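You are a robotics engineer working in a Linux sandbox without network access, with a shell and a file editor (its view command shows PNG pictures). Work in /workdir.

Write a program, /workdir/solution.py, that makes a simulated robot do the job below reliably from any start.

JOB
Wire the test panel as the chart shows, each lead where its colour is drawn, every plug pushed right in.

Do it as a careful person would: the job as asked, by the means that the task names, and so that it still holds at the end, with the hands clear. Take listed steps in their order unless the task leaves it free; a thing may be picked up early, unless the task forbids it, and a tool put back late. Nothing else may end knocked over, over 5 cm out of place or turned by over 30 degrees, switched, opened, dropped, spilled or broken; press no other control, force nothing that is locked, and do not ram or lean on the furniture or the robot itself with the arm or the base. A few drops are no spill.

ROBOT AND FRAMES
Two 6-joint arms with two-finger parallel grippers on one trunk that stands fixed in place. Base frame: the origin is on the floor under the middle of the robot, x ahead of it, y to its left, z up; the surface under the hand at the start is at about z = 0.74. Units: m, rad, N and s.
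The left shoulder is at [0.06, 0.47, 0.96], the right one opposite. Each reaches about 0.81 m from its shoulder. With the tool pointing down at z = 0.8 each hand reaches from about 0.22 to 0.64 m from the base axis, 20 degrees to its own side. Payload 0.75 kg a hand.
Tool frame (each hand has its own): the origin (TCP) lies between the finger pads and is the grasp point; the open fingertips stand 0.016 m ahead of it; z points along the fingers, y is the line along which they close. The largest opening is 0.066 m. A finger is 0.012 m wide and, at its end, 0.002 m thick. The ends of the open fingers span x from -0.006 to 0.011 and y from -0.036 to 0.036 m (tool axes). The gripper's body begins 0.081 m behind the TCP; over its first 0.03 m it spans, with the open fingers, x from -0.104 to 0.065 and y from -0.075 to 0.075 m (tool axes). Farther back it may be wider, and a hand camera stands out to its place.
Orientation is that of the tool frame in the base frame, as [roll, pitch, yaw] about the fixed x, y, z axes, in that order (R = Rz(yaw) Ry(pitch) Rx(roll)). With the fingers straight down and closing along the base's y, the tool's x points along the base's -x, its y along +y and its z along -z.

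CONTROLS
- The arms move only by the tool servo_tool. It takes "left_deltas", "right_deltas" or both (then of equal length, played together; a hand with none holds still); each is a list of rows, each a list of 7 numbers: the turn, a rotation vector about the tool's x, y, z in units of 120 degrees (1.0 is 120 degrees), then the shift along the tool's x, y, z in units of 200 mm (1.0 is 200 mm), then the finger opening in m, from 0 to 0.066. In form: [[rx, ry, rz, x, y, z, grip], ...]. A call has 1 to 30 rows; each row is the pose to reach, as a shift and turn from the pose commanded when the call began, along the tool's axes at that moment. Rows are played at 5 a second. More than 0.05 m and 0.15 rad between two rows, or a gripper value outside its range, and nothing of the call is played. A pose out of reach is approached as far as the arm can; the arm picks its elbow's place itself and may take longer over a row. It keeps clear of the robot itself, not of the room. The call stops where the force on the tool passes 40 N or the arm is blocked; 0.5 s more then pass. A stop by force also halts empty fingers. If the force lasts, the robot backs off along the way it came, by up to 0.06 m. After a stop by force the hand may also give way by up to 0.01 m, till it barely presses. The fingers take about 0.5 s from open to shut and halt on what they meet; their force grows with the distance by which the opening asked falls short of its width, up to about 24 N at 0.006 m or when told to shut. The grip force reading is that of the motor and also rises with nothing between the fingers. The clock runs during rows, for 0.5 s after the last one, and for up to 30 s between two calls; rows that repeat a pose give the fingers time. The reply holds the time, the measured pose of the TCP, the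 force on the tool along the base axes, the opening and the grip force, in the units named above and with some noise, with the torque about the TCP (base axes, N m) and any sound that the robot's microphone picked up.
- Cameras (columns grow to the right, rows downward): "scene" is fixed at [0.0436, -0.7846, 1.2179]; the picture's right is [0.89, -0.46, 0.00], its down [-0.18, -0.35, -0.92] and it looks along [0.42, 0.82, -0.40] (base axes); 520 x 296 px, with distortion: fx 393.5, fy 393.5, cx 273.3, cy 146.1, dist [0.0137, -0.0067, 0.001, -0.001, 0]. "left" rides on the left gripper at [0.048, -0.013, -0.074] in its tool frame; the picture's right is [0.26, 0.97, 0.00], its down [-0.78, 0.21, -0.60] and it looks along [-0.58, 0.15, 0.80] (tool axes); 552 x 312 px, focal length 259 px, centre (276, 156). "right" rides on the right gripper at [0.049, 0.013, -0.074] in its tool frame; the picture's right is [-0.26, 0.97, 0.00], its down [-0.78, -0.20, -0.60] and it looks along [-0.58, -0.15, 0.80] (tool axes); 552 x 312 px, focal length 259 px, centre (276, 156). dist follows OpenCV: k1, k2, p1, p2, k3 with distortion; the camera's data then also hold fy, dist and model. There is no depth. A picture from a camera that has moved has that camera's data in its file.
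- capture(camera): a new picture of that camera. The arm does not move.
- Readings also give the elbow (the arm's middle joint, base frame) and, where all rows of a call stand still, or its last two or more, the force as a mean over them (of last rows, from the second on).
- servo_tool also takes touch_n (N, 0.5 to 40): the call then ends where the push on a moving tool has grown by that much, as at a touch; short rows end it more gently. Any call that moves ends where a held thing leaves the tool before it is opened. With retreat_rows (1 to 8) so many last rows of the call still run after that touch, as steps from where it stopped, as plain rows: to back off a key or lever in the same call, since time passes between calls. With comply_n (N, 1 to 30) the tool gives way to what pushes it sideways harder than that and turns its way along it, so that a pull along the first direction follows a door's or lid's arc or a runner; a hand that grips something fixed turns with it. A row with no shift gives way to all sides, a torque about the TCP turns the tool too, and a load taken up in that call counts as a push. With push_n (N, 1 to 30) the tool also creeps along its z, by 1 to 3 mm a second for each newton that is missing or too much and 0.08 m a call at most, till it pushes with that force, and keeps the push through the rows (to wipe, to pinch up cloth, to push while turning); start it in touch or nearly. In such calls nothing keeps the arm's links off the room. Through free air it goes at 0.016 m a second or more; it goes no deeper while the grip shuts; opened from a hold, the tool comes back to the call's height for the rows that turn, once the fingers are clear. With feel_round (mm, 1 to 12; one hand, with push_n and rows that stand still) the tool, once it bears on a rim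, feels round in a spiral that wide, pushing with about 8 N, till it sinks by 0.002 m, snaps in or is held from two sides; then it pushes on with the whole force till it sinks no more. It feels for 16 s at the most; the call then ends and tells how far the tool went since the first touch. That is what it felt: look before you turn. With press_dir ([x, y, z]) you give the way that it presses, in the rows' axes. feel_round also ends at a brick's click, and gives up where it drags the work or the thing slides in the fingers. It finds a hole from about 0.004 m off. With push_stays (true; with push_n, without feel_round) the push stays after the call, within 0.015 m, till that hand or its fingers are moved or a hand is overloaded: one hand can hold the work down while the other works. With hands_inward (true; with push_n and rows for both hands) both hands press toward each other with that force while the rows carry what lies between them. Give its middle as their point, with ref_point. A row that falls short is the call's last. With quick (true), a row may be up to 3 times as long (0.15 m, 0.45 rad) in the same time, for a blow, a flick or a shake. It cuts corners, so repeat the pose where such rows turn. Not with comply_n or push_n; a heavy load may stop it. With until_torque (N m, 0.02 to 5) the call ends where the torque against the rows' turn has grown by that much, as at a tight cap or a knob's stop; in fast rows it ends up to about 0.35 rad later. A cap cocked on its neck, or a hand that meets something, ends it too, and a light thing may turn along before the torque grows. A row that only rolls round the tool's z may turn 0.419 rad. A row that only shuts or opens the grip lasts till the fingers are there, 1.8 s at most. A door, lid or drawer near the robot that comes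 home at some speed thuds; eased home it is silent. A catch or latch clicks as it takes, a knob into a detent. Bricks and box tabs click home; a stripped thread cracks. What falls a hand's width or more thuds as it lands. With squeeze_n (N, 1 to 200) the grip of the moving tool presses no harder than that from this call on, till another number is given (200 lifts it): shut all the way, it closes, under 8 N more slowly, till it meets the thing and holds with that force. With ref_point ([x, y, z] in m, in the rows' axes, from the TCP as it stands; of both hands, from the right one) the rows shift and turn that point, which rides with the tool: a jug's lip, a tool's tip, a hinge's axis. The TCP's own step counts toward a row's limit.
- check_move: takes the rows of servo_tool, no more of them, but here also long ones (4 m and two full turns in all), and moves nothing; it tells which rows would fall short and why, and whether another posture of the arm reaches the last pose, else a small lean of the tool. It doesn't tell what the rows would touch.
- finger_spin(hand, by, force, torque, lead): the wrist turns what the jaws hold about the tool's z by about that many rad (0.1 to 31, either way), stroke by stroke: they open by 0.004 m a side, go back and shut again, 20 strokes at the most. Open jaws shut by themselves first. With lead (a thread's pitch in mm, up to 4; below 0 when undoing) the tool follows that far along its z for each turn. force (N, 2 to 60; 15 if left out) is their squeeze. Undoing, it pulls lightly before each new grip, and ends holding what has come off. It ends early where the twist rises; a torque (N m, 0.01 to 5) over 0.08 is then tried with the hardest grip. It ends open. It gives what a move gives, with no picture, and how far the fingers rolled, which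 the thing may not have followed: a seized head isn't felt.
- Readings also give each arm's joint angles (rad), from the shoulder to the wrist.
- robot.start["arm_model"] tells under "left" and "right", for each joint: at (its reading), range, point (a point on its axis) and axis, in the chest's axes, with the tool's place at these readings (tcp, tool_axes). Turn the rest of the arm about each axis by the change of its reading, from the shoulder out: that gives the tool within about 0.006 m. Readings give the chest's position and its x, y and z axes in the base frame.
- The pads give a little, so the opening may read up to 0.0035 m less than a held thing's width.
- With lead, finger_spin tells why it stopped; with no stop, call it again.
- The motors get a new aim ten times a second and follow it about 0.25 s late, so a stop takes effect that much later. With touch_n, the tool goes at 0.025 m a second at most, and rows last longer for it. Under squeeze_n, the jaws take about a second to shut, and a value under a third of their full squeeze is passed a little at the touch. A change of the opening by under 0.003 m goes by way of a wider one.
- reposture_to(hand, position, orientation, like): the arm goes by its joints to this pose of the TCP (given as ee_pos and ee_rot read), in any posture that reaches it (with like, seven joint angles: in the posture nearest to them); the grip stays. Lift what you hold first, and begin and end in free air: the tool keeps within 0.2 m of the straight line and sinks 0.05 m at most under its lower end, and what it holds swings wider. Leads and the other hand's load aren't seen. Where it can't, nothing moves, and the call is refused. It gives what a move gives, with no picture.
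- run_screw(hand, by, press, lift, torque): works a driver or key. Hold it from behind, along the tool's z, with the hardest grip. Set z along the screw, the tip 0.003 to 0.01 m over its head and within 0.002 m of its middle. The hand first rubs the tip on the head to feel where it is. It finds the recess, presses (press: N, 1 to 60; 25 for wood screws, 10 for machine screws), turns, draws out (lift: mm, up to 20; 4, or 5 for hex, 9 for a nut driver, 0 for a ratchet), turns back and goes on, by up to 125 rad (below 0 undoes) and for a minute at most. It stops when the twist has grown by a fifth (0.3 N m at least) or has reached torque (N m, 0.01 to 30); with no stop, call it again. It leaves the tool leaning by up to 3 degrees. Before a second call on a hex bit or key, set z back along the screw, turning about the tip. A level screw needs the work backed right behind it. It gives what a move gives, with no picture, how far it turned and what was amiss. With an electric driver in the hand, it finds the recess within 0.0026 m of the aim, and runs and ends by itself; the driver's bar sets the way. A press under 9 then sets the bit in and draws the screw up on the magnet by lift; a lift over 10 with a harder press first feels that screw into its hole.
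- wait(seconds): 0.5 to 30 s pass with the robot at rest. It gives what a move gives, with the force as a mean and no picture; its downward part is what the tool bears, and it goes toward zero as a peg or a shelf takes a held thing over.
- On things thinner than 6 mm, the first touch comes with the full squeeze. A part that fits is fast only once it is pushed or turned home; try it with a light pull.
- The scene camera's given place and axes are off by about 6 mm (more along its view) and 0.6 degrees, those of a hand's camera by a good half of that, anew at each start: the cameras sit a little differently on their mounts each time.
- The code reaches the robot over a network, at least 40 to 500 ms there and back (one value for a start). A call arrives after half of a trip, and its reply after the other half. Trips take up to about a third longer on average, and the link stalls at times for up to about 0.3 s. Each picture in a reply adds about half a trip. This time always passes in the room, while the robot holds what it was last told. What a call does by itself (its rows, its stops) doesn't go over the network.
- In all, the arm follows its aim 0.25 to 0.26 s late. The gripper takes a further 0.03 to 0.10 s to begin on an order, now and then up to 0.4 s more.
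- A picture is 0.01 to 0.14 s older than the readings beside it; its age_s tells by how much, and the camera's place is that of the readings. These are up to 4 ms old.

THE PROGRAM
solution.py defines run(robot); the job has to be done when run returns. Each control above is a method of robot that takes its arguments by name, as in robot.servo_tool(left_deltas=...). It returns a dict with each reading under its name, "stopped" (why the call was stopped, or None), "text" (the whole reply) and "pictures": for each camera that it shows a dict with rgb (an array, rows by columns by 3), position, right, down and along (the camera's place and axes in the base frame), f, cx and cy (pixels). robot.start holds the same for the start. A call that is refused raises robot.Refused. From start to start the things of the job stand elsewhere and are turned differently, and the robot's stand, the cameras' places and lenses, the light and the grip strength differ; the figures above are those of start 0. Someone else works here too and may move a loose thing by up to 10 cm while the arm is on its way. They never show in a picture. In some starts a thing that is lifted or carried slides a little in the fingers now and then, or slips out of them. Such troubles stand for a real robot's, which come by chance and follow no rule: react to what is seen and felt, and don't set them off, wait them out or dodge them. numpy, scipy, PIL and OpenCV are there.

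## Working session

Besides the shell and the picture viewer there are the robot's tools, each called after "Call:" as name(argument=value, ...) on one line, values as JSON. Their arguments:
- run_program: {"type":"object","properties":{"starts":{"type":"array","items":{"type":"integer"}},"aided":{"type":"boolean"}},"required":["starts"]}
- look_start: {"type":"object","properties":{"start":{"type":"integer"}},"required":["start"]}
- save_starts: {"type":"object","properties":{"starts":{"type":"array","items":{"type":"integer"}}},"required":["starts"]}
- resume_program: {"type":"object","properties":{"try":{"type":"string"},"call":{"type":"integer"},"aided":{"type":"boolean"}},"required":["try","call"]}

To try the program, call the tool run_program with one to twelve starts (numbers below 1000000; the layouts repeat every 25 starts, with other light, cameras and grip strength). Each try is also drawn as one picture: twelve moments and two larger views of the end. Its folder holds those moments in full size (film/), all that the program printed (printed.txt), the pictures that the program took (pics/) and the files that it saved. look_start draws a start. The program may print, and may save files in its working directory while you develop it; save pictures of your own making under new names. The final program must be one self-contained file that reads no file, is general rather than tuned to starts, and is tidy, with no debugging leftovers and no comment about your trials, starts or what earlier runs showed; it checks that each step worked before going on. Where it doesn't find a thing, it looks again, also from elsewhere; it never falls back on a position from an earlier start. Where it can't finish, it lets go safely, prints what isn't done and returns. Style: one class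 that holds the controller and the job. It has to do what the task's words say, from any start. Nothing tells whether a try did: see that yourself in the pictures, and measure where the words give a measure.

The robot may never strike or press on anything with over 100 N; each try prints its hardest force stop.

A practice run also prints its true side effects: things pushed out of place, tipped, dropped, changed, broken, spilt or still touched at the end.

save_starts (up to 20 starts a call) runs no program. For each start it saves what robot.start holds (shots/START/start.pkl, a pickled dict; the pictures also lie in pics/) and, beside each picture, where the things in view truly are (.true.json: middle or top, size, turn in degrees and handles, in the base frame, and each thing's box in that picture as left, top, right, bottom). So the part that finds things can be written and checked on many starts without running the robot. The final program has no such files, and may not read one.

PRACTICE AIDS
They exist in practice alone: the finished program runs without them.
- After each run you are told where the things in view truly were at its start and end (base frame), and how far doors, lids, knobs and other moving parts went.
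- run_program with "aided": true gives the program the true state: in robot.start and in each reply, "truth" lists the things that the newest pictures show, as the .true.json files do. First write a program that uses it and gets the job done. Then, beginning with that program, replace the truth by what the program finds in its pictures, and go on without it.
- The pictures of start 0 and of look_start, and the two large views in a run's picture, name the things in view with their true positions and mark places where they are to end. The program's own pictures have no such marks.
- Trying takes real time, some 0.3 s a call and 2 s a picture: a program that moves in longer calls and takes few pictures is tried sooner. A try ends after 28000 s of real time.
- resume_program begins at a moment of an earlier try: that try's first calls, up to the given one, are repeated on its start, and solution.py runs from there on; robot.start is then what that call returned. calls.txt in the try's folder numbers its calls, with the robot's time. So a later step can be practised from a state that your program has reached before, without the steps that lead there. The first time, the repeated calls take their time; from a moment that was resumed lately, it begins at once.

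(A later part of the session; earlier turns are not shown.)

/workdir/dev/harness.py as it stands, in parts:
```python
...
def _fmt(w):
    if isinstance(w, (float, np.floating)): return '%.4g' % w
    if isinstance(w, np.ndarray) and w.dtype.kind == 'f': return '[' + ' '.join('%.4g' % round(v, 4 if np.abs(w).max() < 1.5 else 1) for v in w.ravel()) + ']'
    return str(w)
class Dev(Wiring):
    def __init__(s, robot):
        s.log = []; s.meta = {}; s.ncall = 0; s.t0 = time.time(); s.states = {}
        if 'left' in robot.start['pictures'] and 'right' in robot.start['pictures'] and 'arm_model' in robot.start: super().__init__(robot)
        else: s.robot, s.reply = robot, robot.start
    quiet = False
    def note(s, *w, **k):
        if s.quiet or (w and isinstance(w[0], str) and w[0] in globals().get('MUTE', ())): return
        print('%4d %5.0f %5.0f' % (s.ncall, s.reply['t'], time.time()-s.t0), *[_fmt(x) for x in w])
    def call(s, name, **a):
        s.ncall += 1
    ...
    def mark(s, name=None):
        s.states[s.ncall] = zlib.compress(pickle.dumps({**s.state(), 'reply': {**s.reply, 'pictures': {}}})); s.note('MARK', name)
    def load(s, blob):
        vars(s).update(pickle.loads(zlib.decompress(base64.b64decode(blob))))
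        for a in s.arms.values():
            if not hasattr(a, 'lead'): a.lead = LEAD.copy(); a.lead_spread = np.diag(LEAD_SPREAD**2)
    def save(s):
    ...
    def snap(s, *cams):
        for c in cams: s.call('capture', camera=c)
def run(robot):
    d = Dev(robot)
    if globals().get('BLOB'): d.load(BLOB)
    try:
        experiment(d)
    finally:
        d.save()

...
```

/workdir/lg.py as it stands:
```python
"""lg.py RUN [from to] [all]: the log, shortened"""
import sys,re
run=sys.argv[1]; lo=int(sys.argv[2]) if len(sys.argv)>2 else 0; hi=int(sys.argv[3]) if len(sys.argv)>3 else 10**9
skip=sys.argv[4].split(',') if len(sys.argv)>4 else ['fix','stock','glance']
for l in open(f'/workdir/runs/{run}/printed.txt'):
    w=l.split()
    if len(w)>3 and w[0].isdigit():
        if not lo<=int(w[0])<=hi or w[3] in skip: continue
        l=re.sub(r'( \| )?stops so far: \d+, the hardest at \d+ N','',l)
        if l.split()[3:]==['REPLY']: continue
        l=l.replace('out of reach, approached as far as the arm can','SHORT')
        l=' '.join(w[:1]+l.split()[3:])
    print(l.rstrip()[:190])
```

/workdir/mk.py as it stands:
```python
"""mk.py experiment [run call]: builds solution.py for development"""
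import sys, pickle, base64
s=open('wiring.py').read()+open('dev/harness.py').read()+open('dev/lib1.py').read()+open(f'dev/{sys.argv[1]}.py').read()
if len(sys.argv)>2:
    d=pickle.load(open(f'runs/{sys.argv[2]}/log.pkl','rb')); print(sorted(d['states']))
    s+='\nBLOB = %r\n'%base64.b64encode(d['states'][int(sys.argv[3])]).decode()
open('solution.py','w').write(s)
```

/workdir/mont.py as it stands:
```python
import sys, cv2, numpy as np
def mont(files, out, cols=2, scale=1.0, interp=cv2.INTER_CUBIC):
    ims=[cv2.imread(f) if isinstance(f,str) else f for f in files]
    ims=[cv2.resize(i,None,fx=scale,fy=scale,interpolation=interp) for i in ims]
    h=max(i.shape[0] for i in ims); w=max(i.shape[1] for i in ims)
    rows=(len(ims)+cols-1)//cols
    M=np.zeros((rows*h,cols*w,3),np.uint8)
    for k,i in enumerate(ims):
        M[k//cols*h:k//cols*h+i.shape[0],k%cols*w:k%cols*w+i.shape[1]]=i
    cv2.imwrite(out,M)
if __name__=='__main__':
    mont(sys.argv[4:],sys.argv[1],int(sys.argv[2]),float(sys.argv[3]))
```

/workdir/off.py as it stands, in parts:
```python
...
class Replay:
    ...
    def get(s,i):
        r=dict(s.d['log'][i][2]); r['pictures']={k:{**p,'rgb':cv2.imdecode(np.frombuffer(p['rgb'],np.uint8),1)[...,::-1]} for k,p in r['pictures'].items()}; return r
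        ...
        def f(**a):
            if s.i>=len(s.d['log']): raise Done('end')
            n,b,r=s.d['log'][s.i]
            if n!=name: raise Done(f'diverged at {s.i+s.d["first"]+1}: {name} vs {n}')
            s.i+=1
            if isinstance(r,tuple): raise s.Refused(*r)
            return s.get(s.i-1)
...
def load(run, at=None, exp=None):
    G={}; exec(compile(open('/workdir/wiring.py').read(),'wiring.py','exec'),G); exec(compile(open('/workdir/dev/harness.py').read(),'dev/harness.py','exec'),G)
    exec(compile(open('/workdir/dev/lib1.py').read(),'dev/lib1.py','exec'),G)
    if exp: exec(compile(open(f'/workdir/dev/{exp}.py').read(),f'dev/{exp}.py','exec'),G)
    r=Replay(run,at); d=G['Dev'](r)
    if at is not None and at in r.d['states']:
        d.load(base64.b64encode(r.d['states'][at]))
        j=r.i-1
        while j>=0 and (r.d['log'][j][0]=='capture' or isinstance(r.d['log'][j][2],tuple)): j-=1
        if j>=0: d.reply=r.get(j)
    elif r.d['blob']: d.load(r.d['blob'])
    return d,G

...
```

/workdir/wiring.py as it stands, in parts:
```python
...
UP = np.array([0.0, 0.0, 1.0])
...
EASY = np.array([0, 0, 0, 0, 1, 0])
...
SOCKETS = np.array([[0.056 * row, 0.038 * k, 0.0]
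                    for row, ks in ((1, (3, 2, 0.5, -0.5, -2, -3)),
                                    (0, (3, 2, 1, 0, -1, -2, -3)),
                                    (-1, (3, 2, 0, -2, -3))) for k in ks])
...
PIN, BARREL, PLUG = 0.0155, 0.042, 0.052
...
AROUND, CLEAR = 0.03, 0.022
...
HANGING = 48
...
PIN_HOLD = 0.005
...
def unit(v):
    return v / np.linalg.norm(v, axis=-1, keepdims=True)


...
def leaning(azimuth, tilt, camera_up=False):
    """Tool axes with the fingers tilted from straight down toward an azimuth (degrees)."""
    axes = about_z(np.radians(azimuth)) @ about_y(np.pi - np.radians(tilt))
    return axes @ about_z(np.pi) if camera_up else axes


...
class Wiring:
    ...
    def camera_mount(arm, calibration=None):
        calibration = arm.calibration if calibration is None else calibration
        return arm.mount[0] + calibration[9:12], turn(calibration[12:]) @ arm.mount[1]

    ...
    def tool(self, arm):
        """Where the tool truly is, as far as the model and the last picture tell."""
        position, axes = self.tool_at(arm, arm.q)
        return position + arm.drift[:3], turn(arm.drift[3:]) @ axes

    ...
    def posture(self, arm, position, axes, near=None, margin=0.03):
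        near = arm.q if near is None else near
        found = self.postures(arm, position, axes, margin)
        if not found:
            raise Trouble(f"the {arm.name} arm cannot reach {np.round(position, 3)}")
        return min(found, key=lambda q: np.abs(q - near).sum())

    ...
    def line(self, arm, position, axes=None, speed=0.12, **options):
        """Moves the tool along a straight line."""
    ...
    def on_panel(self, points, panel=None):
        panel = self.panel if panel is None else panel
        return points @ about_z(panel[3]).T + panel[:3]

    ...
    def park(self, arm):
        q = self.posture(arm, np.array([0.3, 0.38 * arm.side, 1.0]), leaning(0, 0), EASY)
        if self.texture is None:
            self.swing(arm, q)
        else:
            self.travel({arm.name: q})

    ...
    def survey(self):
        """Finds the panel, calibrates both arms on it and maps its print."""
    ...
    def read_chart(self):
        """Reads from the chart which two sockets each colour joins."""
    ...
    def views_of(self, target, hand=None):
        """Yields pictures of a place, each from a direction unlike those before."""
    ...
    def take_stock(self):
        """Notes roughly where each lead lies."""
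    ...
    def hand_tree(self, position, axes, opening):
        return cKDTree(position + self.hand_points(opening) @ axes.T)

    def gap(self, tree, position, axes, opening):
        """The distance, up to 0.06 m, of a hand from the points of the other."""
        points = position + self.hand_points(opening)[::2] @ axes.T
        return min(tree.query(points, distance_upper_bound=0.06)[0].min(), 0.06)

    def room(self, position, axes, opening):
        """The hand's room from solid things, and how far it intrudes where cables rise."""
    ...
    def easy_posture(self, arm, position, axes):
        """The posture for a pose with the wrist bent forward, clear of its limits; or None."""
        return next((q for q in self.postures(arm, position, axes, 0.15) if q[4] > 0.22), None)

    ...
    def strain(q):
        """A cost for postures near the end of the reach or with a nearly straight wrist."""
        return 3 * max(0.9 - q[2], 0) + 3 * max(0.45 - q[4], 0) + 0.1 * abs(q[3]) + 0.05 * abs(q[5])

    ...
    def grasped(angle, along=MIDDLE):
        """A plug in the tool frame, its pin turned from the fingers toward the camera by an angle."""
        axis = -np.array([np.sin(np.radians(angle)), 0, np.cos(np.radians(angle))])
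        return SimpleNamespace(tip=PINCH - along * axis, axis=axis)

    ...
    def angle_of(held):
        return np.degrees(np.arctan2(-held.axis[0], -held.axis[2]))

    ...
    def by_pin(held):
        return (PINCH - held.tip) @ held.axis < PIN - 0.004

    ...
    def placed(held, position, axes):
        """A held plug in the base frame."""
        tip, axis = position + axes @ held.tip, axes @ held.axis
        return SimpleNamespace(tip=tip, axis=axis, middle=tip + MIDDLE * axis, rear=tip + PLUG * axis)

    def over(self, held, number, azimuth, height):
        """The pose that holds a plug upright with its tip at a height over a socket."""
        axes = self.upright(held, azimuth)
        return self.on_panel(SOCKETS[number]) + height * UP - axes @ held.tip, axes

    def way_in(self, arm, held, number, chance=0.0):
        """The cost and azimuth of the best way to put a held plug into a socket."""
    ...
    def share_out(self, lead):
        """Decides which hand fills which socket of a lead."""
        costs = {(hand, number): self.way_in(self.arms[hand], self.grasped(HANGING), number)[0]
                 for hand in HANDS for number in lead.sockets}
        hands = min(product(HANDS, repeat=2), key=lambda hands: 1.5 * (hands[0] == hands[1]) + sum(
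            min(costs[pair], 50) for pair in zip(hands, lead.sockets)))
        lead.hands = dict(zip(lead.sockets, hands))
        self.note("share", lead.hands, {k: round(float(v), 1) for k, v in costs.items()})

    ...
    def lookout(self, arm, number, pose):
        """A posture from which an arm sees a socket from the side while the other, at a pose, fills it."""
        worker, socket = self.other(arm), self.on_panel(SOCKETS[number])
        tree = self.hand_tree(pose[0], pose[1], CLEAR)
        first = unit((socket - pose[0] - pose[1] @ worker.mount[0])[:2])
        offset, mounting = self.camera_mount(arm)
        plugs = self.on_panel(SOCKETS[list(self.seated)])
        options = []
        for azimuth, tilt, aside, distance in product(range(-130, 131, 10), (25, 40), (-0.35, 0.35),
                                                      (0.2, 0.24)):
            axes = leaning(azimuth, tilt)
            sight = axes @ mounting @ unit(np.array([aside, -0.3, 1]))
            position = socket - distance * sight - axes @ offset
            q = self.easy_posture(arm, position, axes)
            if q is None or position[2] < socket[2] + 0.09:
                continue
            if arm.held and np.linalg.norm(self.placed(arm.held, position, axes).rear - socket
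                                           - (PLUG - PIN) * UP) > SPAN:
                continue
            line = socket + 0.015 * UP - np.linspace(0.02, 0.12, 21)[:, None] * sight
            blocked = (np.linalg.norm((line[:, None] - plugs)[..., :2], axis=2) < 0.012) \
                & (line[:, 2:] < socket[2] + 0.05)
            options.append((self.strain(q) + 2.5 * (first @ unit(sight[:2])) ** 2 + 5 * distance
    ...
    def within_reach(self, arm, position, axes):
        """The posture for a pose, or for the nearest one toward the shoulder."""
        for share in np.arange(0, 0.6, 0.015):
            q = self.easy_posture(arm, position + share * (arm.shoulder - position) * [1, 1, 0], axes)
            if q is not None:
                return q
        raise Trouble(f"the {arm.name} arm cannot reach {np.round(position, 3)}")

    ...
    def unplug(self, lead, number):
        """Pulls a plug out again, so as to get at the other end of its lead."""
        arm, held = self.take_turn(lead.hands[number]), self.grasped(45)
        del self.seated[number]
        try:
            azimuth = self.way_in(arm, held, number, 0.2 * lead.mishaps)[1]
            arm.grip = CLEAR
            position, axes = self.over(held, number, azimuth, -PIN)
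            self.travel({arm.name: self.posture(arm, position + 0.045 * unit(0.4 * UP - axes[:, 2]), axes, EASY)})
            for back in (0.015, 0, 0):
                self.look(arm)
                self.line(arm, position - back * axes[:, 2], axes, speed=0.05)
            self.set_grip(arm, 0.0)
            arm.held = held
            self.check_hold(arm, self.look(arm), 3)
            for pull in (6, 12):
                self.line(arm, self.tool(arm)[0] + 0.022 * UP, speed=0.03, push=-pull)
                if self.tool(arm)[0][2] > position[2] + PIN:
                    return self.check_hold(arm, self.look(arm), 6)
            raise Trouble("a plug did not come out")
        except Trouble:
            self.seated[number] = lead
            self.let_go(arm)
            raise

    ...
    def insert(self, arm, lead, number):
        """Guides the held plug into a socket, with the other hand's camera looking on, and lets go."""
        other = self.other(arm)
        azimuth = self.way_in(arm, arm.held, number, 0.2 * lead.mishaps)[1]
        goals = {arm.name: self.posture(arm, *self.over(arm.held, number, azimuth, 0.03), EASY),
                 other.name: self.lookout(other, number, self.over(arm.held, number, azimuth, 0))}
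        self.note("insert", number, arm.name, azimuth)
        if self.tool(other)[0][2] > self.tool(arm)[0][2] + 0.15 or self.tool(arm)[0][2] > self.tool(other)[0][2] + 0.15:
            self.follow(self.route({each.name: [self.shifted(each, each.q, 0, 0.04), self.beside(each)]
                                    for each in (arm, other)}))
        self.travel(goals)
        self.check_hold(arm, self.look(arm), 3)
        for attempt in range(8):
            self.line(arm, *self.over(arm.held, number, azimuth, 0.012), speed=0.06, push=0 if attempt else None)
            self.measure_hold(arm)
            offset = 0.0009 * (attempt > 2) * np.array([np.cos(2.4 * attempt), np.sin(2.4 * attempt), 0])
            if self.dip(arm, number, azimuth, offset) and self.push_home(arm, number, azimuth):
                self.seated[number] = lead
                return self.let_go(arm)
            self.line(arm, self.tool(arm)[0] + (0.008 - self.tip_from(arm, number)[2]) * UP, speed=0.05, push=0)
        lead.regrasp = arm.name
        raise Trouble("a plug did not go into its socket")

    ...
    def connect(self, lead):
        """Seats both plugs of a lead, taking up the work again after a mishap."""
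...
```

```bash
cd /workdir && cat > dry.py <<'E'
"""kinematic dry run of the planning"""
from off import *
import time, copy
def dry(shift, verbose=False):
    d,G=load('024_start0',52); S=G['SOCKETS']; UP=G['UP']; NS=SimpleNamespace
    d.random=np.random.default_rng(0); d.reply=dict(d.reply); d.quiet=not verbose; d.mark=lambda *a:None
    sh=np.r_[shift,0]; d.panel=d.panel+np.r_[sh,0]
    homes={(7,16):(0.29,1),(9,15):(0.37,1),(3,4):(0.45,1),(8,17):(0.53,1),(10,13):(0.29,-1),(1,2):(0.37,-1),(11,14):(0.45,-1),(0,6):(0.53,-1),(5,12):(0.292,0)}
    st=NS(rows=0,lead=None,hung=None,step='',ev=[],worst={})
    def rears():
        r=[d.placed(a.held,*d.tool(a)).rear for a in d.arms.values() if a.held]
        if st.step.startswith('take_from') and len(r)==2 and any(n in d.seated for n in st.lead.sockets): r=r[:1]
        return r+[d.on_panel(S[n])+0.0365*UP for n in st.lead.sockets if n in d.seated and not (st.step=='let_go' and len(r)==2)] if st.lead else []
    def follow(paths,speed=0.2,hold=0,push=None):
        n=len(next(iter(paths.values()))); st.rows+=n+4
        for k in range(n):
            for h,p in paths.items(): d.arms[h].q=p[k]
            poses=[(*d.tool(a),a.grip if a.grip>0 else 0.011) for a in d.arms.values()]
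            m=dict(room=min(d.room(*p)[0] for p in poses), gap=d.gap(d.hand_tree(*poses[0]),*poses[1]))
            r=rears(); m['slack']=0.29-max([np.linalg.norm(a-b) for a in r for b in r]+[0])
            m['q4']=min(a.q[4] for a in d.arms.values()); m['lim']=min(np.minimum(a.q-a.limits[0],a.limits[1]-a.q).min() for a in d.arms.values())
            for key,v in m.items():
                if v<st.worst.get(key,(9,))[0]: st.worst[key]=(v,st.step)
    d.follow=follow
    def set_grip(arm,o,**k): arm.grip=o; d.reply[arm.name+'_width']=o; st.rows+=6; return o
    d.set_grip=set_grip; d.look=lambda arm:None; d.check_hold=lambda *a:True; d.measure_hold=lambda a:None
    def locate(lead):
        x,s=homes[lead.sockets]; y={1:0.18,-1:-0.24,0:0.03}[s]; ax=np.array([0,s or -1,0.]); 
        list(G['islice'](d.views_of(np.array([x,y,0.757])+sh),2))
        return [NS(tip=np.array([x+e,y,0.757])+sh-0.026*ax,axis=ax,middle=np.array([x+e,y,0.757])+sh+0.003*ax) for e in (-0.02,0.02)],[]
    d.locate=locate
    def find_plugs(views,lead,near):
        h=next(a for a in d.arms.values() if a.held); p=d.placed(h.held,*d.tool(h))
        if any(n in d.seated for n in lead.sockets): p.merit=1; p.merits=np.ones(1); return [p]
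        m=p.middle+0.06*G['unit'](p.axis*[1,1,0])-(0.29-0.055*p.axis[2])*UP; st.ev.append('hang%s'%np.round(1000*(m-near)).astype(int))
        return [NS(middle=m,tip=m-G['MIDDLE']*UP,axis=UP,merit=1,merits=np.ones(1))]
    d.find_plugs=find_plugs
    def take(g,lead,views):
        d.line(g.arm,g.position,g.axes); g.arm.held=g.held; g.arm.grip=0; d.reply[g.arm.name+'_width']=0.003 if d.by_pin(g.held) else 0.011
        st.ev.append('%s%d(%.1f)'%(g.arm.name[0].upper(),d.angle_of(g.held),g.cost))
    d.take=take
    d.dip=lambda *a:True
    def push_home(arm,n,az):
        d.line(arm,*d.over(arm.held,n,az,-0.0155)); st.ev.append('%s>%d@%d(%.1f)'%(arm.name[0].upper(),n,az,d.way_in(arm,arm.held,n)[0])); return True
    d.push_home=push_home
    for name in ('pick_up','hang','hold_out','take_from','insert','let_go'):
        def wrap(f,name=name):
            def g(*a,**k):
                old=st.step; st.step=name
                try: return f(*a,**k)
                except G['Trouble'] as t:
                    if not old: st.ev.append('!!%s:%s'%(name,t)); 
                    raise
                finally: st.step=old
            return g
        setattr(d,name,wrap(getattr(d,name)))
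    for l in d.leads: l.place=np.array([homes[l.sockets][0],{1:0.18,-1:-0.24,0:0.03}[homes[l.sockets][1]],0.757])+sh
    d.leads.sort(key=d.order); t0=time.time()
    for lead in d.leads:
        st.lead=lead; st.ev=[]; st.worst={}; r0=st.rows
        d.connect(lead)
        w=st.worst; bad=[f'{k} {w[k][0]:.3f} {w[k][1]}' for k,lim in dict(room=-0.002,gap=0.015,slack=0.04,q4=0.15,lim=0.1).items() if w[k][0]<lim]
        print(lead.sockets,' '.join(st.ev[:12]),'%ds'%((st.rows-r0)/5),bad or '')
        for a in d.arms.values(): a.held=None
    print('shift',shift,'sim',st.rows/5,'cpu',round(time.time()-t0))
if __name__=='__main__':
    shifts=[(x,y) for x in (0,0.05) for y in (-0.05,0,0.05,0.1)]
    for i in sys.argv[1:]: dry(shifts[int(i)])
E
python dry.py 1 & python dry.py 7 > /tmp/o7; wait; cat /tmp/o7
```

```text
(5, 12) R45(0.6) hang[ 10 -36  -5] L48(0.6) R>5@10(0.4) L>12@-50(0.5) 62s 
(3, 4) L52(1.0) hang[22 27 -6] R48(0.6) L>4@-40(0.8) R>3@-5(0.5) 56s 
(0, 6) R45(0.3) hang[ 10 -36  -5] L48(0.6) R>0@40(0.2) L>6@-15(0.4) 59s 
(1, 2) R45(0.7) hang[ 10 -36  -5] L48(1.0) L>2@5(0.8) R>1@30(0.8) 63s 
(9, 15) L45(0.4) hang[11 36 -6] R48(0.5) L>9@-25(0.3) R>15@30(0.3) 58s 
(7, 16) L45(0.4) hang[11 36 -6] R48(1.0) R>7@30(0.8) L>16@-30(0.2) 55s 
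(8, 17) L45(1.4) hang[11 36 -6] R48(0.8) L>8@-20(1.2) R>17@30(0.7) 57s ['q4 -0.366 insert']
(11, 14) R45(1.7) hang[ 10 -36  -5] L48(0.5) R>11@90(1.5) L>14@-25(0.3) 63s ['q4 -0.329 pick_up']
(10, 13) R45(0.9) hang[ 10 -36  -5] L48(1.9) L>10@-30(1.8) R>13@15(0.7) 63s 
shift (0, 0) sim 538.2 cpu 31
(5, 12) L52(0.4) hang[20 29 -6] R48(0.5) L>5@-20(0.3) R>12@20(0.3) 53s 
(3, 4) L45(0.6) hang[ 9 37 -6] R48(0.5) L>4@-65(0.5) R>3@35(0.7) 58s 
(0, 6) R45(4.2) hang[  8 -37  -5] L48(0.6) hang[14 34 -6] R85(0.3) L>0@-60(0.4) L29(0.5) !!insert:there is no room for both hands L>6@-60(0.3) 98s ['gap 0.008 let_go']
(1, 2) R45(4.2) hang[  8 -37  -5] L48(1.2) hang[14 34 -6] R85(0.3) !!insert:there is no room for both hands !!insert:there is no room for both hands !!insert:there is no room for both hands !!insert:there is no room for both hands !!insert:there is no room for both hands !!insert:there is no room for both hands L>1@-90(1.0) 97s ['gap 0.006 let_go']
(9, 15) L45(0.5) hang[ 9 37 -6] R48(0.4) R>9@30(0.2) L>15@-15(0.4) 59s 
(7, 16) L45(1.0) hang[ 9 37 -6] R48(0.4) L>7@-5(0.9) R>16@25(0.3) 62s 
(8, 17) L52(1.6) hang[20 29 -6] R48(0.8) L>8@-15(1.4) R>17@25(0.6) 61s 
(11, 14) R45(1.6) hang[  8 -37  -5] L48(0.6) R>11@90(1.5) L>14@-15(0.4) 57s ['q4 -0.533 insert']
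(10, 13) R45(2.0) hang[  8 -37  -5] L48(0.8) R>10@30(1.8) L>13@-80(0.7) 60s ['q4 -0.555 pick_up']
shift (0.05, 0.1) sim 607.8 cpu 39
```

```bash
cd /workdir && cat > t.py <<'E'
s=open('wiring.py').read()
def rep(a,b,n=1):
    global s
    assert s.count(a)==n,(s.count(a),a)
    s=s.replace(a,b)
rep("goals = {arm.name: self.posture(arm, *self.over(arm.held, number, azimuth, 0.03), EASY),","goals = {arm.name: self.within_reach(arm, *self.over(arm.held, number, azimuth, 0.03)),")
rep("self.posture(arm, position + 0.045 * unit(0.4 * UP - axes[:, 2]), axes, EASY)","self.within_reach(arm, position + 0.045 * unit(0.4 * UP - axes[:, 2]), axes)")
rep("""self.grasped(HANGING), number)[0]
                 for hand""","""self.grasped(HANGING), number)[0]
                 + 6 * max(-self.arms[hand].side * SOCKETS[number, 1] - 0.02, 0) for hand""")
open('wiring.py','w').write(s)
E
python t.py; cat > t.py <<'E'
from off import *
d,G=load('024_start0',52); globals().update({k:v for k,v in G.items() if k[0]!='_' and k not in('load','run')})
d.random=np.random.default_rng(0); d.panel+= [0.05,0.1,0,0]
L,R=d.arms['left'],d.arms['right']; L.held=d.grasped(48); R.held=d.grasped(85,PIN_HOLD); R.grip=0
for az in range(-90,30,10):
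    p,ax=d.over(L.held,1,az,-PIN); q=d.easy_posture(L,p-0.008*UP,ax)
    print(az,q if q is None else q.round(2),np.round(d.room(p+0.002*UP,ax,CLEAR),4))
number=1;arm=R
pose=d.over(L.held,1,d.way_in(L,L.held,1)[1],0); socket=d.on_panel(SOCKETS[1]); tree=d.hand_tree(*pose,CLEAR); offset,mounting=d.camera_mount(arm)
for azimuth,tilt,aside,distance in product(range(0,131,20),(25,40),(-0.35,0.35),(0.2,0.24)):
    axes=leaning(azimuth,tilt); sight=axes@mounting@unit(np.array([aside,-0.3,1])); position=socket-distance*sight-axes@offset
    q=d.easy_posture(arm,position,axes)
    if q is not None: print(azimuth,tilt,aside,distance,(position-socket).round(3),round(np.linalg.norm(d.placed(arm.held,position,axes).rear-socket-0.0365*UP),3),round(d.room(position,axes,0)[0],3),[round(d.gap(tree,position-r*UP,axes,0),3) for r in (0,.04,-.03)],round(d.strain(q),2))
E
python t.py
```

```text
-90 [ 0.36  0.87  1.3   0.97  0.94 -1.95] [0.0074 0.    ]
-80 [ 0.39  0.8   1.45  1.08  0.76 -1.94] [0.0074 0.    ]
-70 [ 0.42  0.74  1.56  1.22  0.59 -1.94] [0.0074 0.    ]
-60 [ 0.46  0.7   1.65  1.4   0.43 -1.97] [0.0074 0.    ]
-50 [ 0.51  0.67  1.72  1.65  0.27 -2.07] [0.0074 0.    ]
-40 None [0.0074 0.    ]
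-30 None [0.0074 0.    ]
-20 None [0.0074 0.    ]
-10 [ 0.75  0.69  1.68 -1.59  0.37  1.84] [0.0074 0.    ]
0 [ 0.8   0.73  1.6  -1.4   0.53  1.79] [0.0074 0.    ]
10 [ 0.83  0.78  1.49 -1.25  0.7   1.78] [0.0074 0.    ]
20 [ 0.86  0.84  1.36 -1.13  0.87  1.79] [0.0074 0.    ]
20 40 0.35 0.2 [-0.064 -0.086  0.059] 0.091 0.04 [0.06, 0.06, 0.06] 0.36
20 40 0.35 0.24 [-0.094 -0.106  0.076] 0.127 0.057 [0.06, 0.06, 0.06] 0.12
40 40 0.35 0.2 [-0.031 -0.102  0.059] 0.091 0.04 [0.06, 0.06, 0.06] 0.04
40 40 0.35 0.24 [-0.052 -0.132  0.076] 0.127 0.057 [0.06, 0.06, 0.06] 0.04
60 40 -0.35 0.2 [-0.087 -0.024  0.08 ] 0.097 0.062 [np.float64(0.034), np.float64(0.038), np.float64(0.03)] 0.88
60 40 -0.35 0.24 [-0.116 -0.042  0.102] 0.132 0.083 [np.float64(0.054), 0.06, np.float64(0.051)] 0.01
60 40 0.35 0.2 [ 0.006 -0.107  0.059] 0.091 0.04 [0.06, 0.06, 0.06] 0.73
60 40 0.35 0.24 [-0.003 -0.142  0.076] 0.127 0.057 [0.06, 0.06, 0.06] 0.06
80 40 -0.35 0.2 [-0.074 -0.052  0.08 ] 0.097 0.062 [np.float64(0.058), np.float64(0.045), np.float64(0.058)] 0.92
80 40 -0.35 0.24 [-0.095 -0.079  0.102] 0.132 0.083 [0.06, 0.06, 0.06] 0.09
100 40 -0.35 0.24 [-0.062 -0.107  0.102] 0.132 0.083 [0.06, 0.06, 0.06] 1.21
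```

```bash
cd /workdir && cat > ed.py <<'E'
class Ed:
    def __init__(s): s.s=open('/workdir/wiring.py').read()
    def rep(s,a,b,n=1):
        assert s.s.count(a)==n,(s.s.count(a),a); s.s=s.s.replace(a,b)
    def between(s,a,b,new):
        assert s.s.count(a)==1,(s.s.count(a),a)
        i=s.s.index(a); j=len(s.s) if b is None else s.s.index(b,i+1); s.s=s.s[:i]+new+s.s[j:]
    def method(s,name,new):
        import re
        m=re.search(r'^(    @staticmethod\n)?    def %s\('%name,s.s,re.M); assert m,name
        n=re.search(r'^    (@staticmethod|def |# ---)|^\S',s.s[m.end():],re.M)
        j=m.end()+n.start() if n else len(s.s)
        s.s=s.s[:m.start()]+(new.strip('\n')+'\n\n' if new.strip() else '')+s.s[j:]
    def save(s): compile(s.s,'w','exec'); open('/workdir/wiring.py','w').write(s.s.rstrip('\n')+'\n')
E
cat > t.py <<'E'
from ed import *
e=Ed()
e.rep("""        for azimuth, tilt, aside, distance in product(range(-130, 131, 10), (25, 40), (-0.35, 0.35),
                                                      (0.2, 0.24)):
            axes = leaning(azimuth, tilt)
            sight = axes @ mounting @ unit(np.array([aside, -0.3, 1]))
""","""        for azimuth, tilt, aside, distance in product(range(-130, 131, 10), (20, 30, 40, 50), (-0.3, 0.3),
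                                                      (0.2, 0.24, 0.28)):
            axes = leaning(azimuth, tilt)
            sight = axes @ mounting @ unit(np.array([aside, -0.35, 1]))
""")
e.rep("position[2] < socket[2] + 0.09","position[2] < socket[2] + 0.075")
e.save()
E
python t.py; (python dry.py 0 2 4; ) > /tmp/o0 & python dry.py 3 5 7 > /tmp/o7; wait; cat /tmp/o0 /tmp/o7 | sed 's/hang\[[^]]*\]/h/g'
```

```text
(5, 12) R45(0.6) h L85(0.3) R>5@60(0.4) R29(0.6) R>12@5(0.3) 74s ['gap 0.008 let_go']
(3, 4) L45(0.4) h R48(1.1) L>3@-45(0.3) R>4@-20(1.2) 58s 
(0, 6) R45(0.3) h L48(0.5) R>0@30(0.2) L>6@-20(0.3) 58s 
(1, 2) R45(0.8) h L48(0.9) L>2@-25(0.8) R>1@25(0.8) 65s 
(9, 15) L45(0.4) h R48(0.5) R>9@20(0.4) L>15@-30(0.2) 56s 
(7, 16) L45(1.0) h R48(0.6) L>7@-15(0.8) R>16@35(0.4) 59s 
(8, 17) L45(1.3) h R48(0.8) L>8@-25(1.1) R>17@30(0.7) 63s 
(11, 14) R45(1.7) h L48(0.5) R>11@90(1.5) L>14@-25(0.3) 60s 
(10, 13) R45(2.2) h L48(0.7) R>10@-30(2.1) L>13@-25(0.6) 65s 
shift (0, -0.05) sim 561.6 cpu 48
(5, 12) R45(0.6) h L48(0.3) L>5@-35(0.1) R>12@15(0.4) 64s 
(3, 4) L45(0.4) h R48(1.1) L>3@-20(0.3) R>4@-20(1.2) 58s 
(0, 6) R52(0.4) h L48(0.6) L>0@-5(0.5) R>6@40(0.2) 58s 
(1, 2) R45(0.9) h L48(1.2) L>1@30(1.0) R>2@15(0.7) 61s 
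(9, 15) L45(0.5) h R48(0.4) R>9@25(0.3) L>15@-20(0.3) 60s 
(7, 16) L45(1.0) h R48(0.5) L>7@-10(0.8) R>16@25(0.3) 57s 
(8, 17) L45(1.5) h R48(0.8) L>8@-15(1.4) R>17@25(0.6) 60s 
(11, 14) R45(1.7) h L48(0.6) R>11@90(1.5) L>14@-20(0.4) 59s 
(10, 13) R45(2.2) h L48(0.8) R>10@25(2.0) L>13@-20(0.7) 64s 
shift (0, 0.05) sim 545.8 cpu 49
(5, 12) R45(0.6) h L85(0.3) R>5@55(0.4) R29(0.5) R>12@55(0.2) 69s ['gap 0.007 let_go']
(3, 4) L45(4.2) h R48(0.6) h L85(0.3) R>3@-5(0.5) R29(1.0) R>4@30(0.8) 99s ['gap 0.008 let_go']
(0, 6) R45(0.2) h L48(0.5) R>0@35(0.1) L>6@-15(0.3) 60s 
(1, 2) R45(0.8) h L48(1.1) L>2@-35(0.9) R>1@25(0.8) 58s 
(9, 15) L45(0.3) h R48(0.5) R>9@15(0.4) L>15@-30(0.2) 63s 
(7, 16) L45(0.9) h R48(0.6) L>7@-15(0.7) R>16@20(0.4) 62s 
(8, 17) L45(1.2) h R48(0.8) L>8@-25(1.1) R>17@80(0.7) 62s 
(11, 14) R45(1.6) h L48(0.5) R>11@90(1.5) L>14@-20(0.3) 60s 
(10, 13) R45(2.2) h L48(0.7) R>10@-30(2.1) L>13@-20(0.6) 64s 
shift (0.05, -0.05) sim 600.8 cpu 46
(5, 12) L45(0.3) h R48(0.5) L>5@-25(0.2) R>12@20(0.3) 57s ['lim 0.067 pick_up']
(3, 4) L45(0.7) h R48(0.6) L>4@-75(0.5) R>3@30(0.7) 58s 
(0, 6) R45(4.2) h L48(0.6) h R85(0.3) L>0@-60(0.4) L29(0.6) L>6@0(0.4) 103s ['gap 0.007 let_go']
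(1, 2) R52(1.1) h L48(1.2) L>1@30(1.0) R>2@30(0.9) 62s 
(9, 15) L45(0.5) h R48(0.4) L>9@-15(0.4) R>15@35(0.2) 59s 
(7, 16) L45(1.0) h R48(0.4) L>7@-10(0.9) R>16@30(0.3) 59s 
(8, 17) L52(1.5) h R48(0.7) L>8@-20(1.3) R>17@30(0.6) 60s 
(11, 14) R45(1.6) h L48(0.6) R>11@90(1.5) L>14@-20(0.4) 59s 
(10, 13) R45(2.1) h L48(0.8) R>10@30(1.9) L>13@-80(0.7) 61s 
shift (0, 0.1) sim 581.2 cpu 51
(5, 12) R45(0.6) h L85(0.3) R>5@60(0.4) R29(0.4) R>12@20(0.2) 78s ['gap 0.008 let_go']
(3, 4) L45(0.3) h R48(1.1) L>3@-35(0.1) R>4@-20(1.2) 62s 
(0, 6) R45(0.2) h L48(0.5) L>0@-10(0.4) R>6@35(0.1) 57s 
(1, 2) R45(0.7) h L48(1.0) L>2@-20(0.8) R>1@35(0.8) 55s 
(9, 15) L45(0.4) h R48(0.5) R>9@20(0.3) L>15@-25(0.2) 63s 
(7, 16) L45(0.9) h R48(0.5) L>7@-15(0.8) R>16@20(0.4) 63s 
(8, 17) L45(1.4) h R48(0.8) L>8@-20(1.2) R>17@80(0.7) 62s 
(11, 14) R45(1.6) h L48(0.5) R>11@90(1.5) L>14@-20(0.4) 60s 
(10, 13) R45(2.2) h L48(0.8) R>10@-30(2.0) L>13@-80(0.7) 60s 
shift (0.05, 0) sim 563.4 cpu 47
(5, 12) L52(0.4) h R48(0.5) L>5@-20(0.3) R>12@20(0.3) 52s 
(3, 4) L45(0.6) h R48(0.5) L>4@-65(0.5) R>3@35(0.7) 63s 
(0, 6) R45(4.2) h L48(0.6) h R85(0.3) L>0@-60(0.4) L29(0.5) L>6@-5(0.3) 100s ['gap 0.008 let_go']
(1, 2) R45(4.2) h L48(1.2) h R85(0.3) L>1@30(1.0) L29(0.9) L>2@-25(0.7) 100s ['gap 0.008 let_go']
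(9, 15) L45(0.5) h R48(0.4) R>9@30(0.2) L>15@-15(0.4) 60s 
(7, 16) L45(1.0) h R48(0.4) L>7@-5(0.9) R>16@25(0.3) 62s 
(8, 17) L52(1.6) h R48(0.8) L>8@-15(1.4) R>17@25(0.6) 59s 
(11, 14) R45(1.6) h L48(0.6) R>11@90(1.5) L>14@-15(0.4) 55s 
(10, 13) R45(2.0) h L48(0.8) R>10@30(1.8) L>13@-80(0.7) 58s 
shift (0.05, 0.1) sim 611.8 cpu 49
```

```bash
cd /workdir && python - <<'E'
import json,glob
out={}
for f in sorted(glob.glob('shots/*/pics/*scene*.true.json')):
    t=json.load(open(f)); t=t.get('things',t) if isinstance(t,dict) else t
    r=[x for x in t if x['name']=='red test lead']
    if r:
        c=r[0].get('centre') or r[0].get('middle'); out.setdefault((round(c[0]-0.37,2),round(c[1]+0.336,2)),[]).append(int(f.split('/')[1]))
print({k:sorted(v) for k,v in sorted(out.items())})
s=open('dev/harness.py').read()
s=s.replace("""        print('%4d %5.0f %5.0f' % (s.ncall, s.reply['t'], time.time()-s.t0), *[_fmt(x) for x in w])
""","""        line = ' '.join(['%4d %5.0f %5.0f' % (s.ncall, s.reply['t'], time.time()-s.t0)] + [_fmt(x) for x in w])
        if getattr(s.robot, 'offline', False) is True: print(line)
        else:
            with open('notes.txt', 'a') as f: print(line, file=f)
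        if w and isinstance(w[0], str) and w[0] == 'TROUBLE':
            s.troubles = getattr(s, 'troubles', 0) + 1
            if globals().get('MAXT'):
                s.snap('scene', 'left', 'right')
                if s.troubles >= MAXT: raise Abort()
""")
s=s.replace("class Dev(Wiring):","class Abort(Exception): pass\nclass Dev(Wiring):")
s=s.replace("        for a in s.arms.values():\n            if not hasattr","        s.troubles = 0\n        if not hasattr(s, 'random'): s.random = np.random.default_rng(0)\n        for a in s.arms.values():\n            if not hasattr")
s=s.replace("        experiment(d)\n    finally:","        experiment(d)\n    except Abort: print('aborted')\n    finally:")
open('dev/harness.py','w').write(s)
s=open('lg.py').read()
s=s.replace("for l in open(f'/workdir/runs/{run}/printed.txt'):","import os\nf=f'/workdir/runs/{run}/notes.txt'\nfor l in open(f if os.path.exists(f) else f'/workdir/runs/{run}/printed.txt'):")
open('lg.py','w').write(s)
E
cat > dev/job.py <<'E'
LEADS = 2; MAXT = 2
def experiment(d):
    if d.panel is None:
        d.survey(); d.read_chart(); d.take_stock(); d.leads.sort(key=d.order)
        d.note('PLACES', [(l.sockets, None if l.place is None else l.place.round(3).tolist()) for l in d.leads]); d.mark('stock')
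    try:
        for lead in [l for l in d.leads if not all(n in d.seated for n in l.sockets)][:LEADS]:
            d.connect(lead); d.snap('scene'); d.save()
        for a in d.arms.values(): d.park(a)
    finally:
        print('SEATED', sorted(d.seated), 'troubles', getattr(d, 'troubles', 0))
E
python mk.py job
```

```text
{(0.0, 0.0): [0, 1, 5, 7, 10, 11, 12, 13, 15, 20, 24, 25, 26, 50, 51], (0.0, 0.05): [6, 23], (0.0, 0.1): [2, 9, 27], (0.05, -0.05): [8, 19], (0.05, 0.0): [3, 22], (0.05, 0.05): [16, 17, 18], (0.05, 0.1): [4, 14, 21]}
```

Call:
run_program(starts=[0,8,21,2], aided=true)

```text
start 0: the program ran to its end; ended at 208 s after 90 calls; force stops 0; side effects: panel board is still touched; picture: runs/034_start0/film.png
truly, at the start (base frame, m): red test lead middle [0.37, -0.336, 0.754]; red test plug middle [0.35, -0.24, 0.757], turned -97.0 degrees; red test plug middle [0.39, -0.24, 0.757], turned -86.0 degrees; orange test lead middle [0.45, 0.276, 0.754]; orange test plug middle [0.43, 0.18, 0.757], turned -96.0 degrees; orange test plug middle [0.47, 0.18, 0.757], turned -84.0 degrees; yellow test lead middle [0.292, -0.066, 0.754]; yellow test plug middle [0.272, 0.03, 0.757], turned -72.0 degrees; yellow test plug middle [0.312, 0.03, 0.757], turned -106.0 degrees; black test lead middle [0.53, -0.336, 0.754]; black test plug middle [0.51, -0.24, 0.757], turned -106.0 degrees; black test plug middle [0.55, -0.24, 0.757], turned -57.0 degrees; pink test lead middle [0.29, 0.276, 0.754]; pink test plug middle [0.27, 0.18, 0.757], turned -116.0 degrees; pink test plug middle [0.31, 0.18, 0.757], turned -57.0 degrees; blue test lead middle [0.53, 0.276, 0.754]
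truly, at the end (base frame, m): red test lead middle [0.37, -0.336, 0.754]; red test plug middle [0.35, -0.24, 0.757], turned -97.0 degrees; red test plug middle [0.39, -0.24, 0.757], turned -86.0 degrees; orange test lead middle [0.45, 0.276, 0.754]; yellow test lead middle [0.292, -0.066, 0.754]; yellow test plug middle [0.272, 0.03, 0.757], turned -38.0 degrees; yellow test plug middle [0.312, 0.03, 0.757], turned -129.0 degrees; black test lead middle [0.53, -0.336, 0.754]; black test plug middle [0.51, -0.24, 0.757], turned -106.0 degrees; black test plug middle [0.55, -0.24, 0.757], turned -57.0 degrees; pink test lead middle [0.29, 0.276, 0.754]; blue test lead middle [0.53, 0.276, 0.754]; green test lead middle [0.29, -0.336, 0.754]; green test plug middle [0.27, -0.24, 0.757], turned -106.0 degrees; green test plug middle [0.31, -0.24, 0.757], turned -58.0 degrees; white test lead middle [0.45, -0.336, 0.754]
SEATED [] troubles 2
aborted

start 8: the program ran to its end; ended at 174 s after 87 calls; force stops 0; side effects: panel board is still touched; picture: runs/034_start8/film.png
truly, at the start (base frame, m): red test lead middle [0.42, -0.386, 0.754]; red test plug middle [0.4, -0.29, 0.757], turned -97.0 degrees; red test plug middle [0.44, -0.29, 0.757], turned -86.0 degrees; orange test lead middle [0.5, 0.226, 0.754]; orange test plug middle [0.48, 0.13, 0.757], turned -96.0 degrees; orange test plug middle [0.52, 0.13, 0.757], turned -84.0 degrees; yellow test lead middle [0.342, -0.116, 0.754]; yellow test plug middle [0.322, -0.02, 0.757], turned -72.0 degrees; yellow test plug middle [0.362, -0.02, 0.757], turned -106.0 degrees; black test lead middle [0.58, -0.386, 0.754]; black test plug middle [0.56, -0.29, 0.757], turned -106.0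 degrees; black test plug middle [0.6, -0.29, 0.757], turned -57.0 degrees; pink test lead middle [0.34, 0.226, 0.754]; pink test plug middle [0.32, 0.13, 0.757], turned -116.0 degrees; pink test plug middle [0.36, 0.13, 0.757], turned -57.0 degrees; blue test lead middle [0.58, 0.226, 0.754]
truly, at the end (base frame, m): red test lead middle [0.42, -0.386, 0.754]; red test plug middle [0.4, -0.29, 0.757], turned -97.0 degrees; red test plug middle [0.44, -0.29, 0.757], turned -86.0 degrees; orange test lead middle [0.5, 0.226, 0.754]; orange test plug middle [0.48, 0.13, 0.757], turned -96.0 degrees; orange test plug middle [0.52, 0.13, 0.757], turned -84.0 degrees; yellow test lead middle [0.342, -0.116, 0.754]; yellow test plug middle [0.322, -0.02, 0.757], turned -2.0 degrees; yellow test plug middle [0.362, -0.02, 0.757], turned -178.0 degrees; black test lead middle [0.58, -0.386, 0.754]; black test plug middle [0.56, -0.29, 0.757], turned -106.0 degrees; black test plug middle [0.6, -0.29, 0.757], turned -57.0 degrees; pink test lead middle [0.34, 0.226, 0.754]; pink test plug middle [0.36, 0.13, 0.757], turned -57.0 degrees; blue test lead middle [0.58, 0.226, 0.754]; blue test plug middle [0.56, 0.13, 0.757], turned -116.0 degrees
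SEATED [] troubles 2
aborted

start 21: the program ran to its end; ended at 213 s after 100 calls; force stops 0; side effects: yellow lead a is still touched; yellow lead is still touched; picture: runs/034_start21/film.png
truly, at the start (base frame, m): red test lead middle [0.42, -0.236, 0.754]; red test plug middle [0.4, -0.14, 0.757], turned -97.0 degrees; red test plug middle [0.44, -0.14, 0.757], turned -86.0 degrees; orange test lead middle [0.5, 0.376, 0.754]; orange test plug middle [0.48, 0.28, 0.757], turned -96.0 degrees; orange test plug middle [0.52, 0.28, 0.757], turned -84.0 degrees; yellow test lead middle [0.342, 0.034, 0.754]; yellow test plug middle [0.322, 0.13, 0.757], turned -72.0 degrees; yellow test plug middle [0.362, 0.13, 0.757], turned -106.0 degrees; black test lead middle [0.58, -0.236, 0.754]; black test plug middle [0.56, -0.14, 0.757], turned -106.0 degrees; black test plug middle [0.6, -0.14, 0.757], turned -57.0 degrees; pink test lead middle [0.34, 0.376, 0.754]; pink test plug middle [0.32, 0.28, 0.757], turned -116.0 degrees; pink test plug middle [0.36, 0.28, 0.757], turned -57.0 degrees; blue test lead middle [0.58, 0.376, 0.754]
truly, at the end (base frame, m): red test lead middle [0.42, -0.236, 0.754]; red test plug middle [0.4, -0.14, 0.757], turned -97.0 degrees; red test plug middle [0.44, -0.14, 0.757], turned -86.0 degrees; orange test lead middle [0.5, 0.376, 0.754]; orange test plug middle [0.48, 0.28, 0.757], turned -96.0 degrees; orange test plug middle [0.52, 0.28, 0.757], turned -84.0 degrees; yellow test lead middle [0.383, -0.005, 1.064]; yellow test plug middle [0.359, -0.015, 1.148], turned 138.0 degrees; yellow test plug middle [0.383, 0.022, 0.899], turned -17.0 degrees; black test lead middle [0.58,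 -0.236, 0.754]; black test plug middle [0.56, -0.14, 0.757], turned -106.0 degrees; black test plug middle [0.6, -0.14, 0.757], turned -57.0 degrees; pink test lead middle [0.34, 0.376, 0.754]; pink test plug middle [0.32, 0.28, 0.757], turned -116.0 degrees; pink test plug middle [0.36, 0.28, 0.757], turned -57.0 degrees; blue test lead middle [0.58, 0.376, 0.754]
SEATED [] troubles 2
aborted

start 2: the program ran to its end; ended at 162 s after 85 calls; force stops 0; side effects: yellow lead is still touched; picture: runs/034_start2/film.png
truly, at the start (base frame, m): red test lead middle [0.37, -0.236, 0.754]; red test plug middle [0.35, -0.14, 0.757], turned -97.0 degrees; red test plug middle [0.39, -0.14, 0.757], turned -86.0 degrees; orange test lead middle [0.45, 0.376, 0.754]; orange test plug middle [0.43, 0.28, 0.757], turned -96.0 degrees; orange test plug middle [0.47, 0.28, 0.757], turned -84.0 degrees; yellow test lead middle [0.292, 0.034, 0.754]; yellow test plug middle [0.272, 0.13, 0.757], turned -72.0 degrees; yellow test plug middle [0.312, 0.13, 0.757], turned -106.0 degrees; black test lead middle [0.53, -0.236, 0.754]; black test plug middle [0.51, -0.14, 0.757], turned -106.0 degrees; black test plug middle [0.55, -0.14, 0.757], turned -57.0 degrees; pink test lead middle [0.29, 0.376, 0.754]; pink test plug middle [0.27, 0.28, 0.757], turned -116.0 degrees; pink test plug middle [0.31, 0.28, 0.757], turned -57.0 degrees; blue test lead middle [0.53, 0.376, 0.754]
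truly, at the end (base frame, m): red test lead middle [0.37, -0.236, 0.754]; red test plug middle [0.35, -0.14, 0.757], turned -97.0 degrees; red test plug middle [0.39, -0.14, 0.757], turned -86.0 degrees; orange test lead middle [0.45, 0.376, 0.754]; orange test plug middle [0.43, 0.28, 0.757], turned -96.0 degrees; orange test plug middle [0.47, 0.28, 0.757], turned -84.0 degrees; yellow test lead middle [0.292, 0.034, 0.754]; yellow test plug middle [0.272, 0.13, 0.757], turned -2.0 degrees; yellow test plug middle [0.311, 0.13, 0.757], turned -179.0 degrees; black test lead middle [0.53, -0.236, 0.754]; pink test lead middle [0.29, 0.376, 0.754]; pink test plug middle [0.27, 0.28, 0.757], turned -116.0 degrees; pink test plug middle [0.31, 0.28, 0.757], turned -57.0 degrees; blue test lead middle [0.53, 0.376, 0.754]; blue test plug middle [0.51, 0.28, 0.757], turned -116.0 degrees; blue test plug middle [0.55, 0.28, 0.757], turned -58.0 degrees
SEATED [] troubles 2
aborted
```

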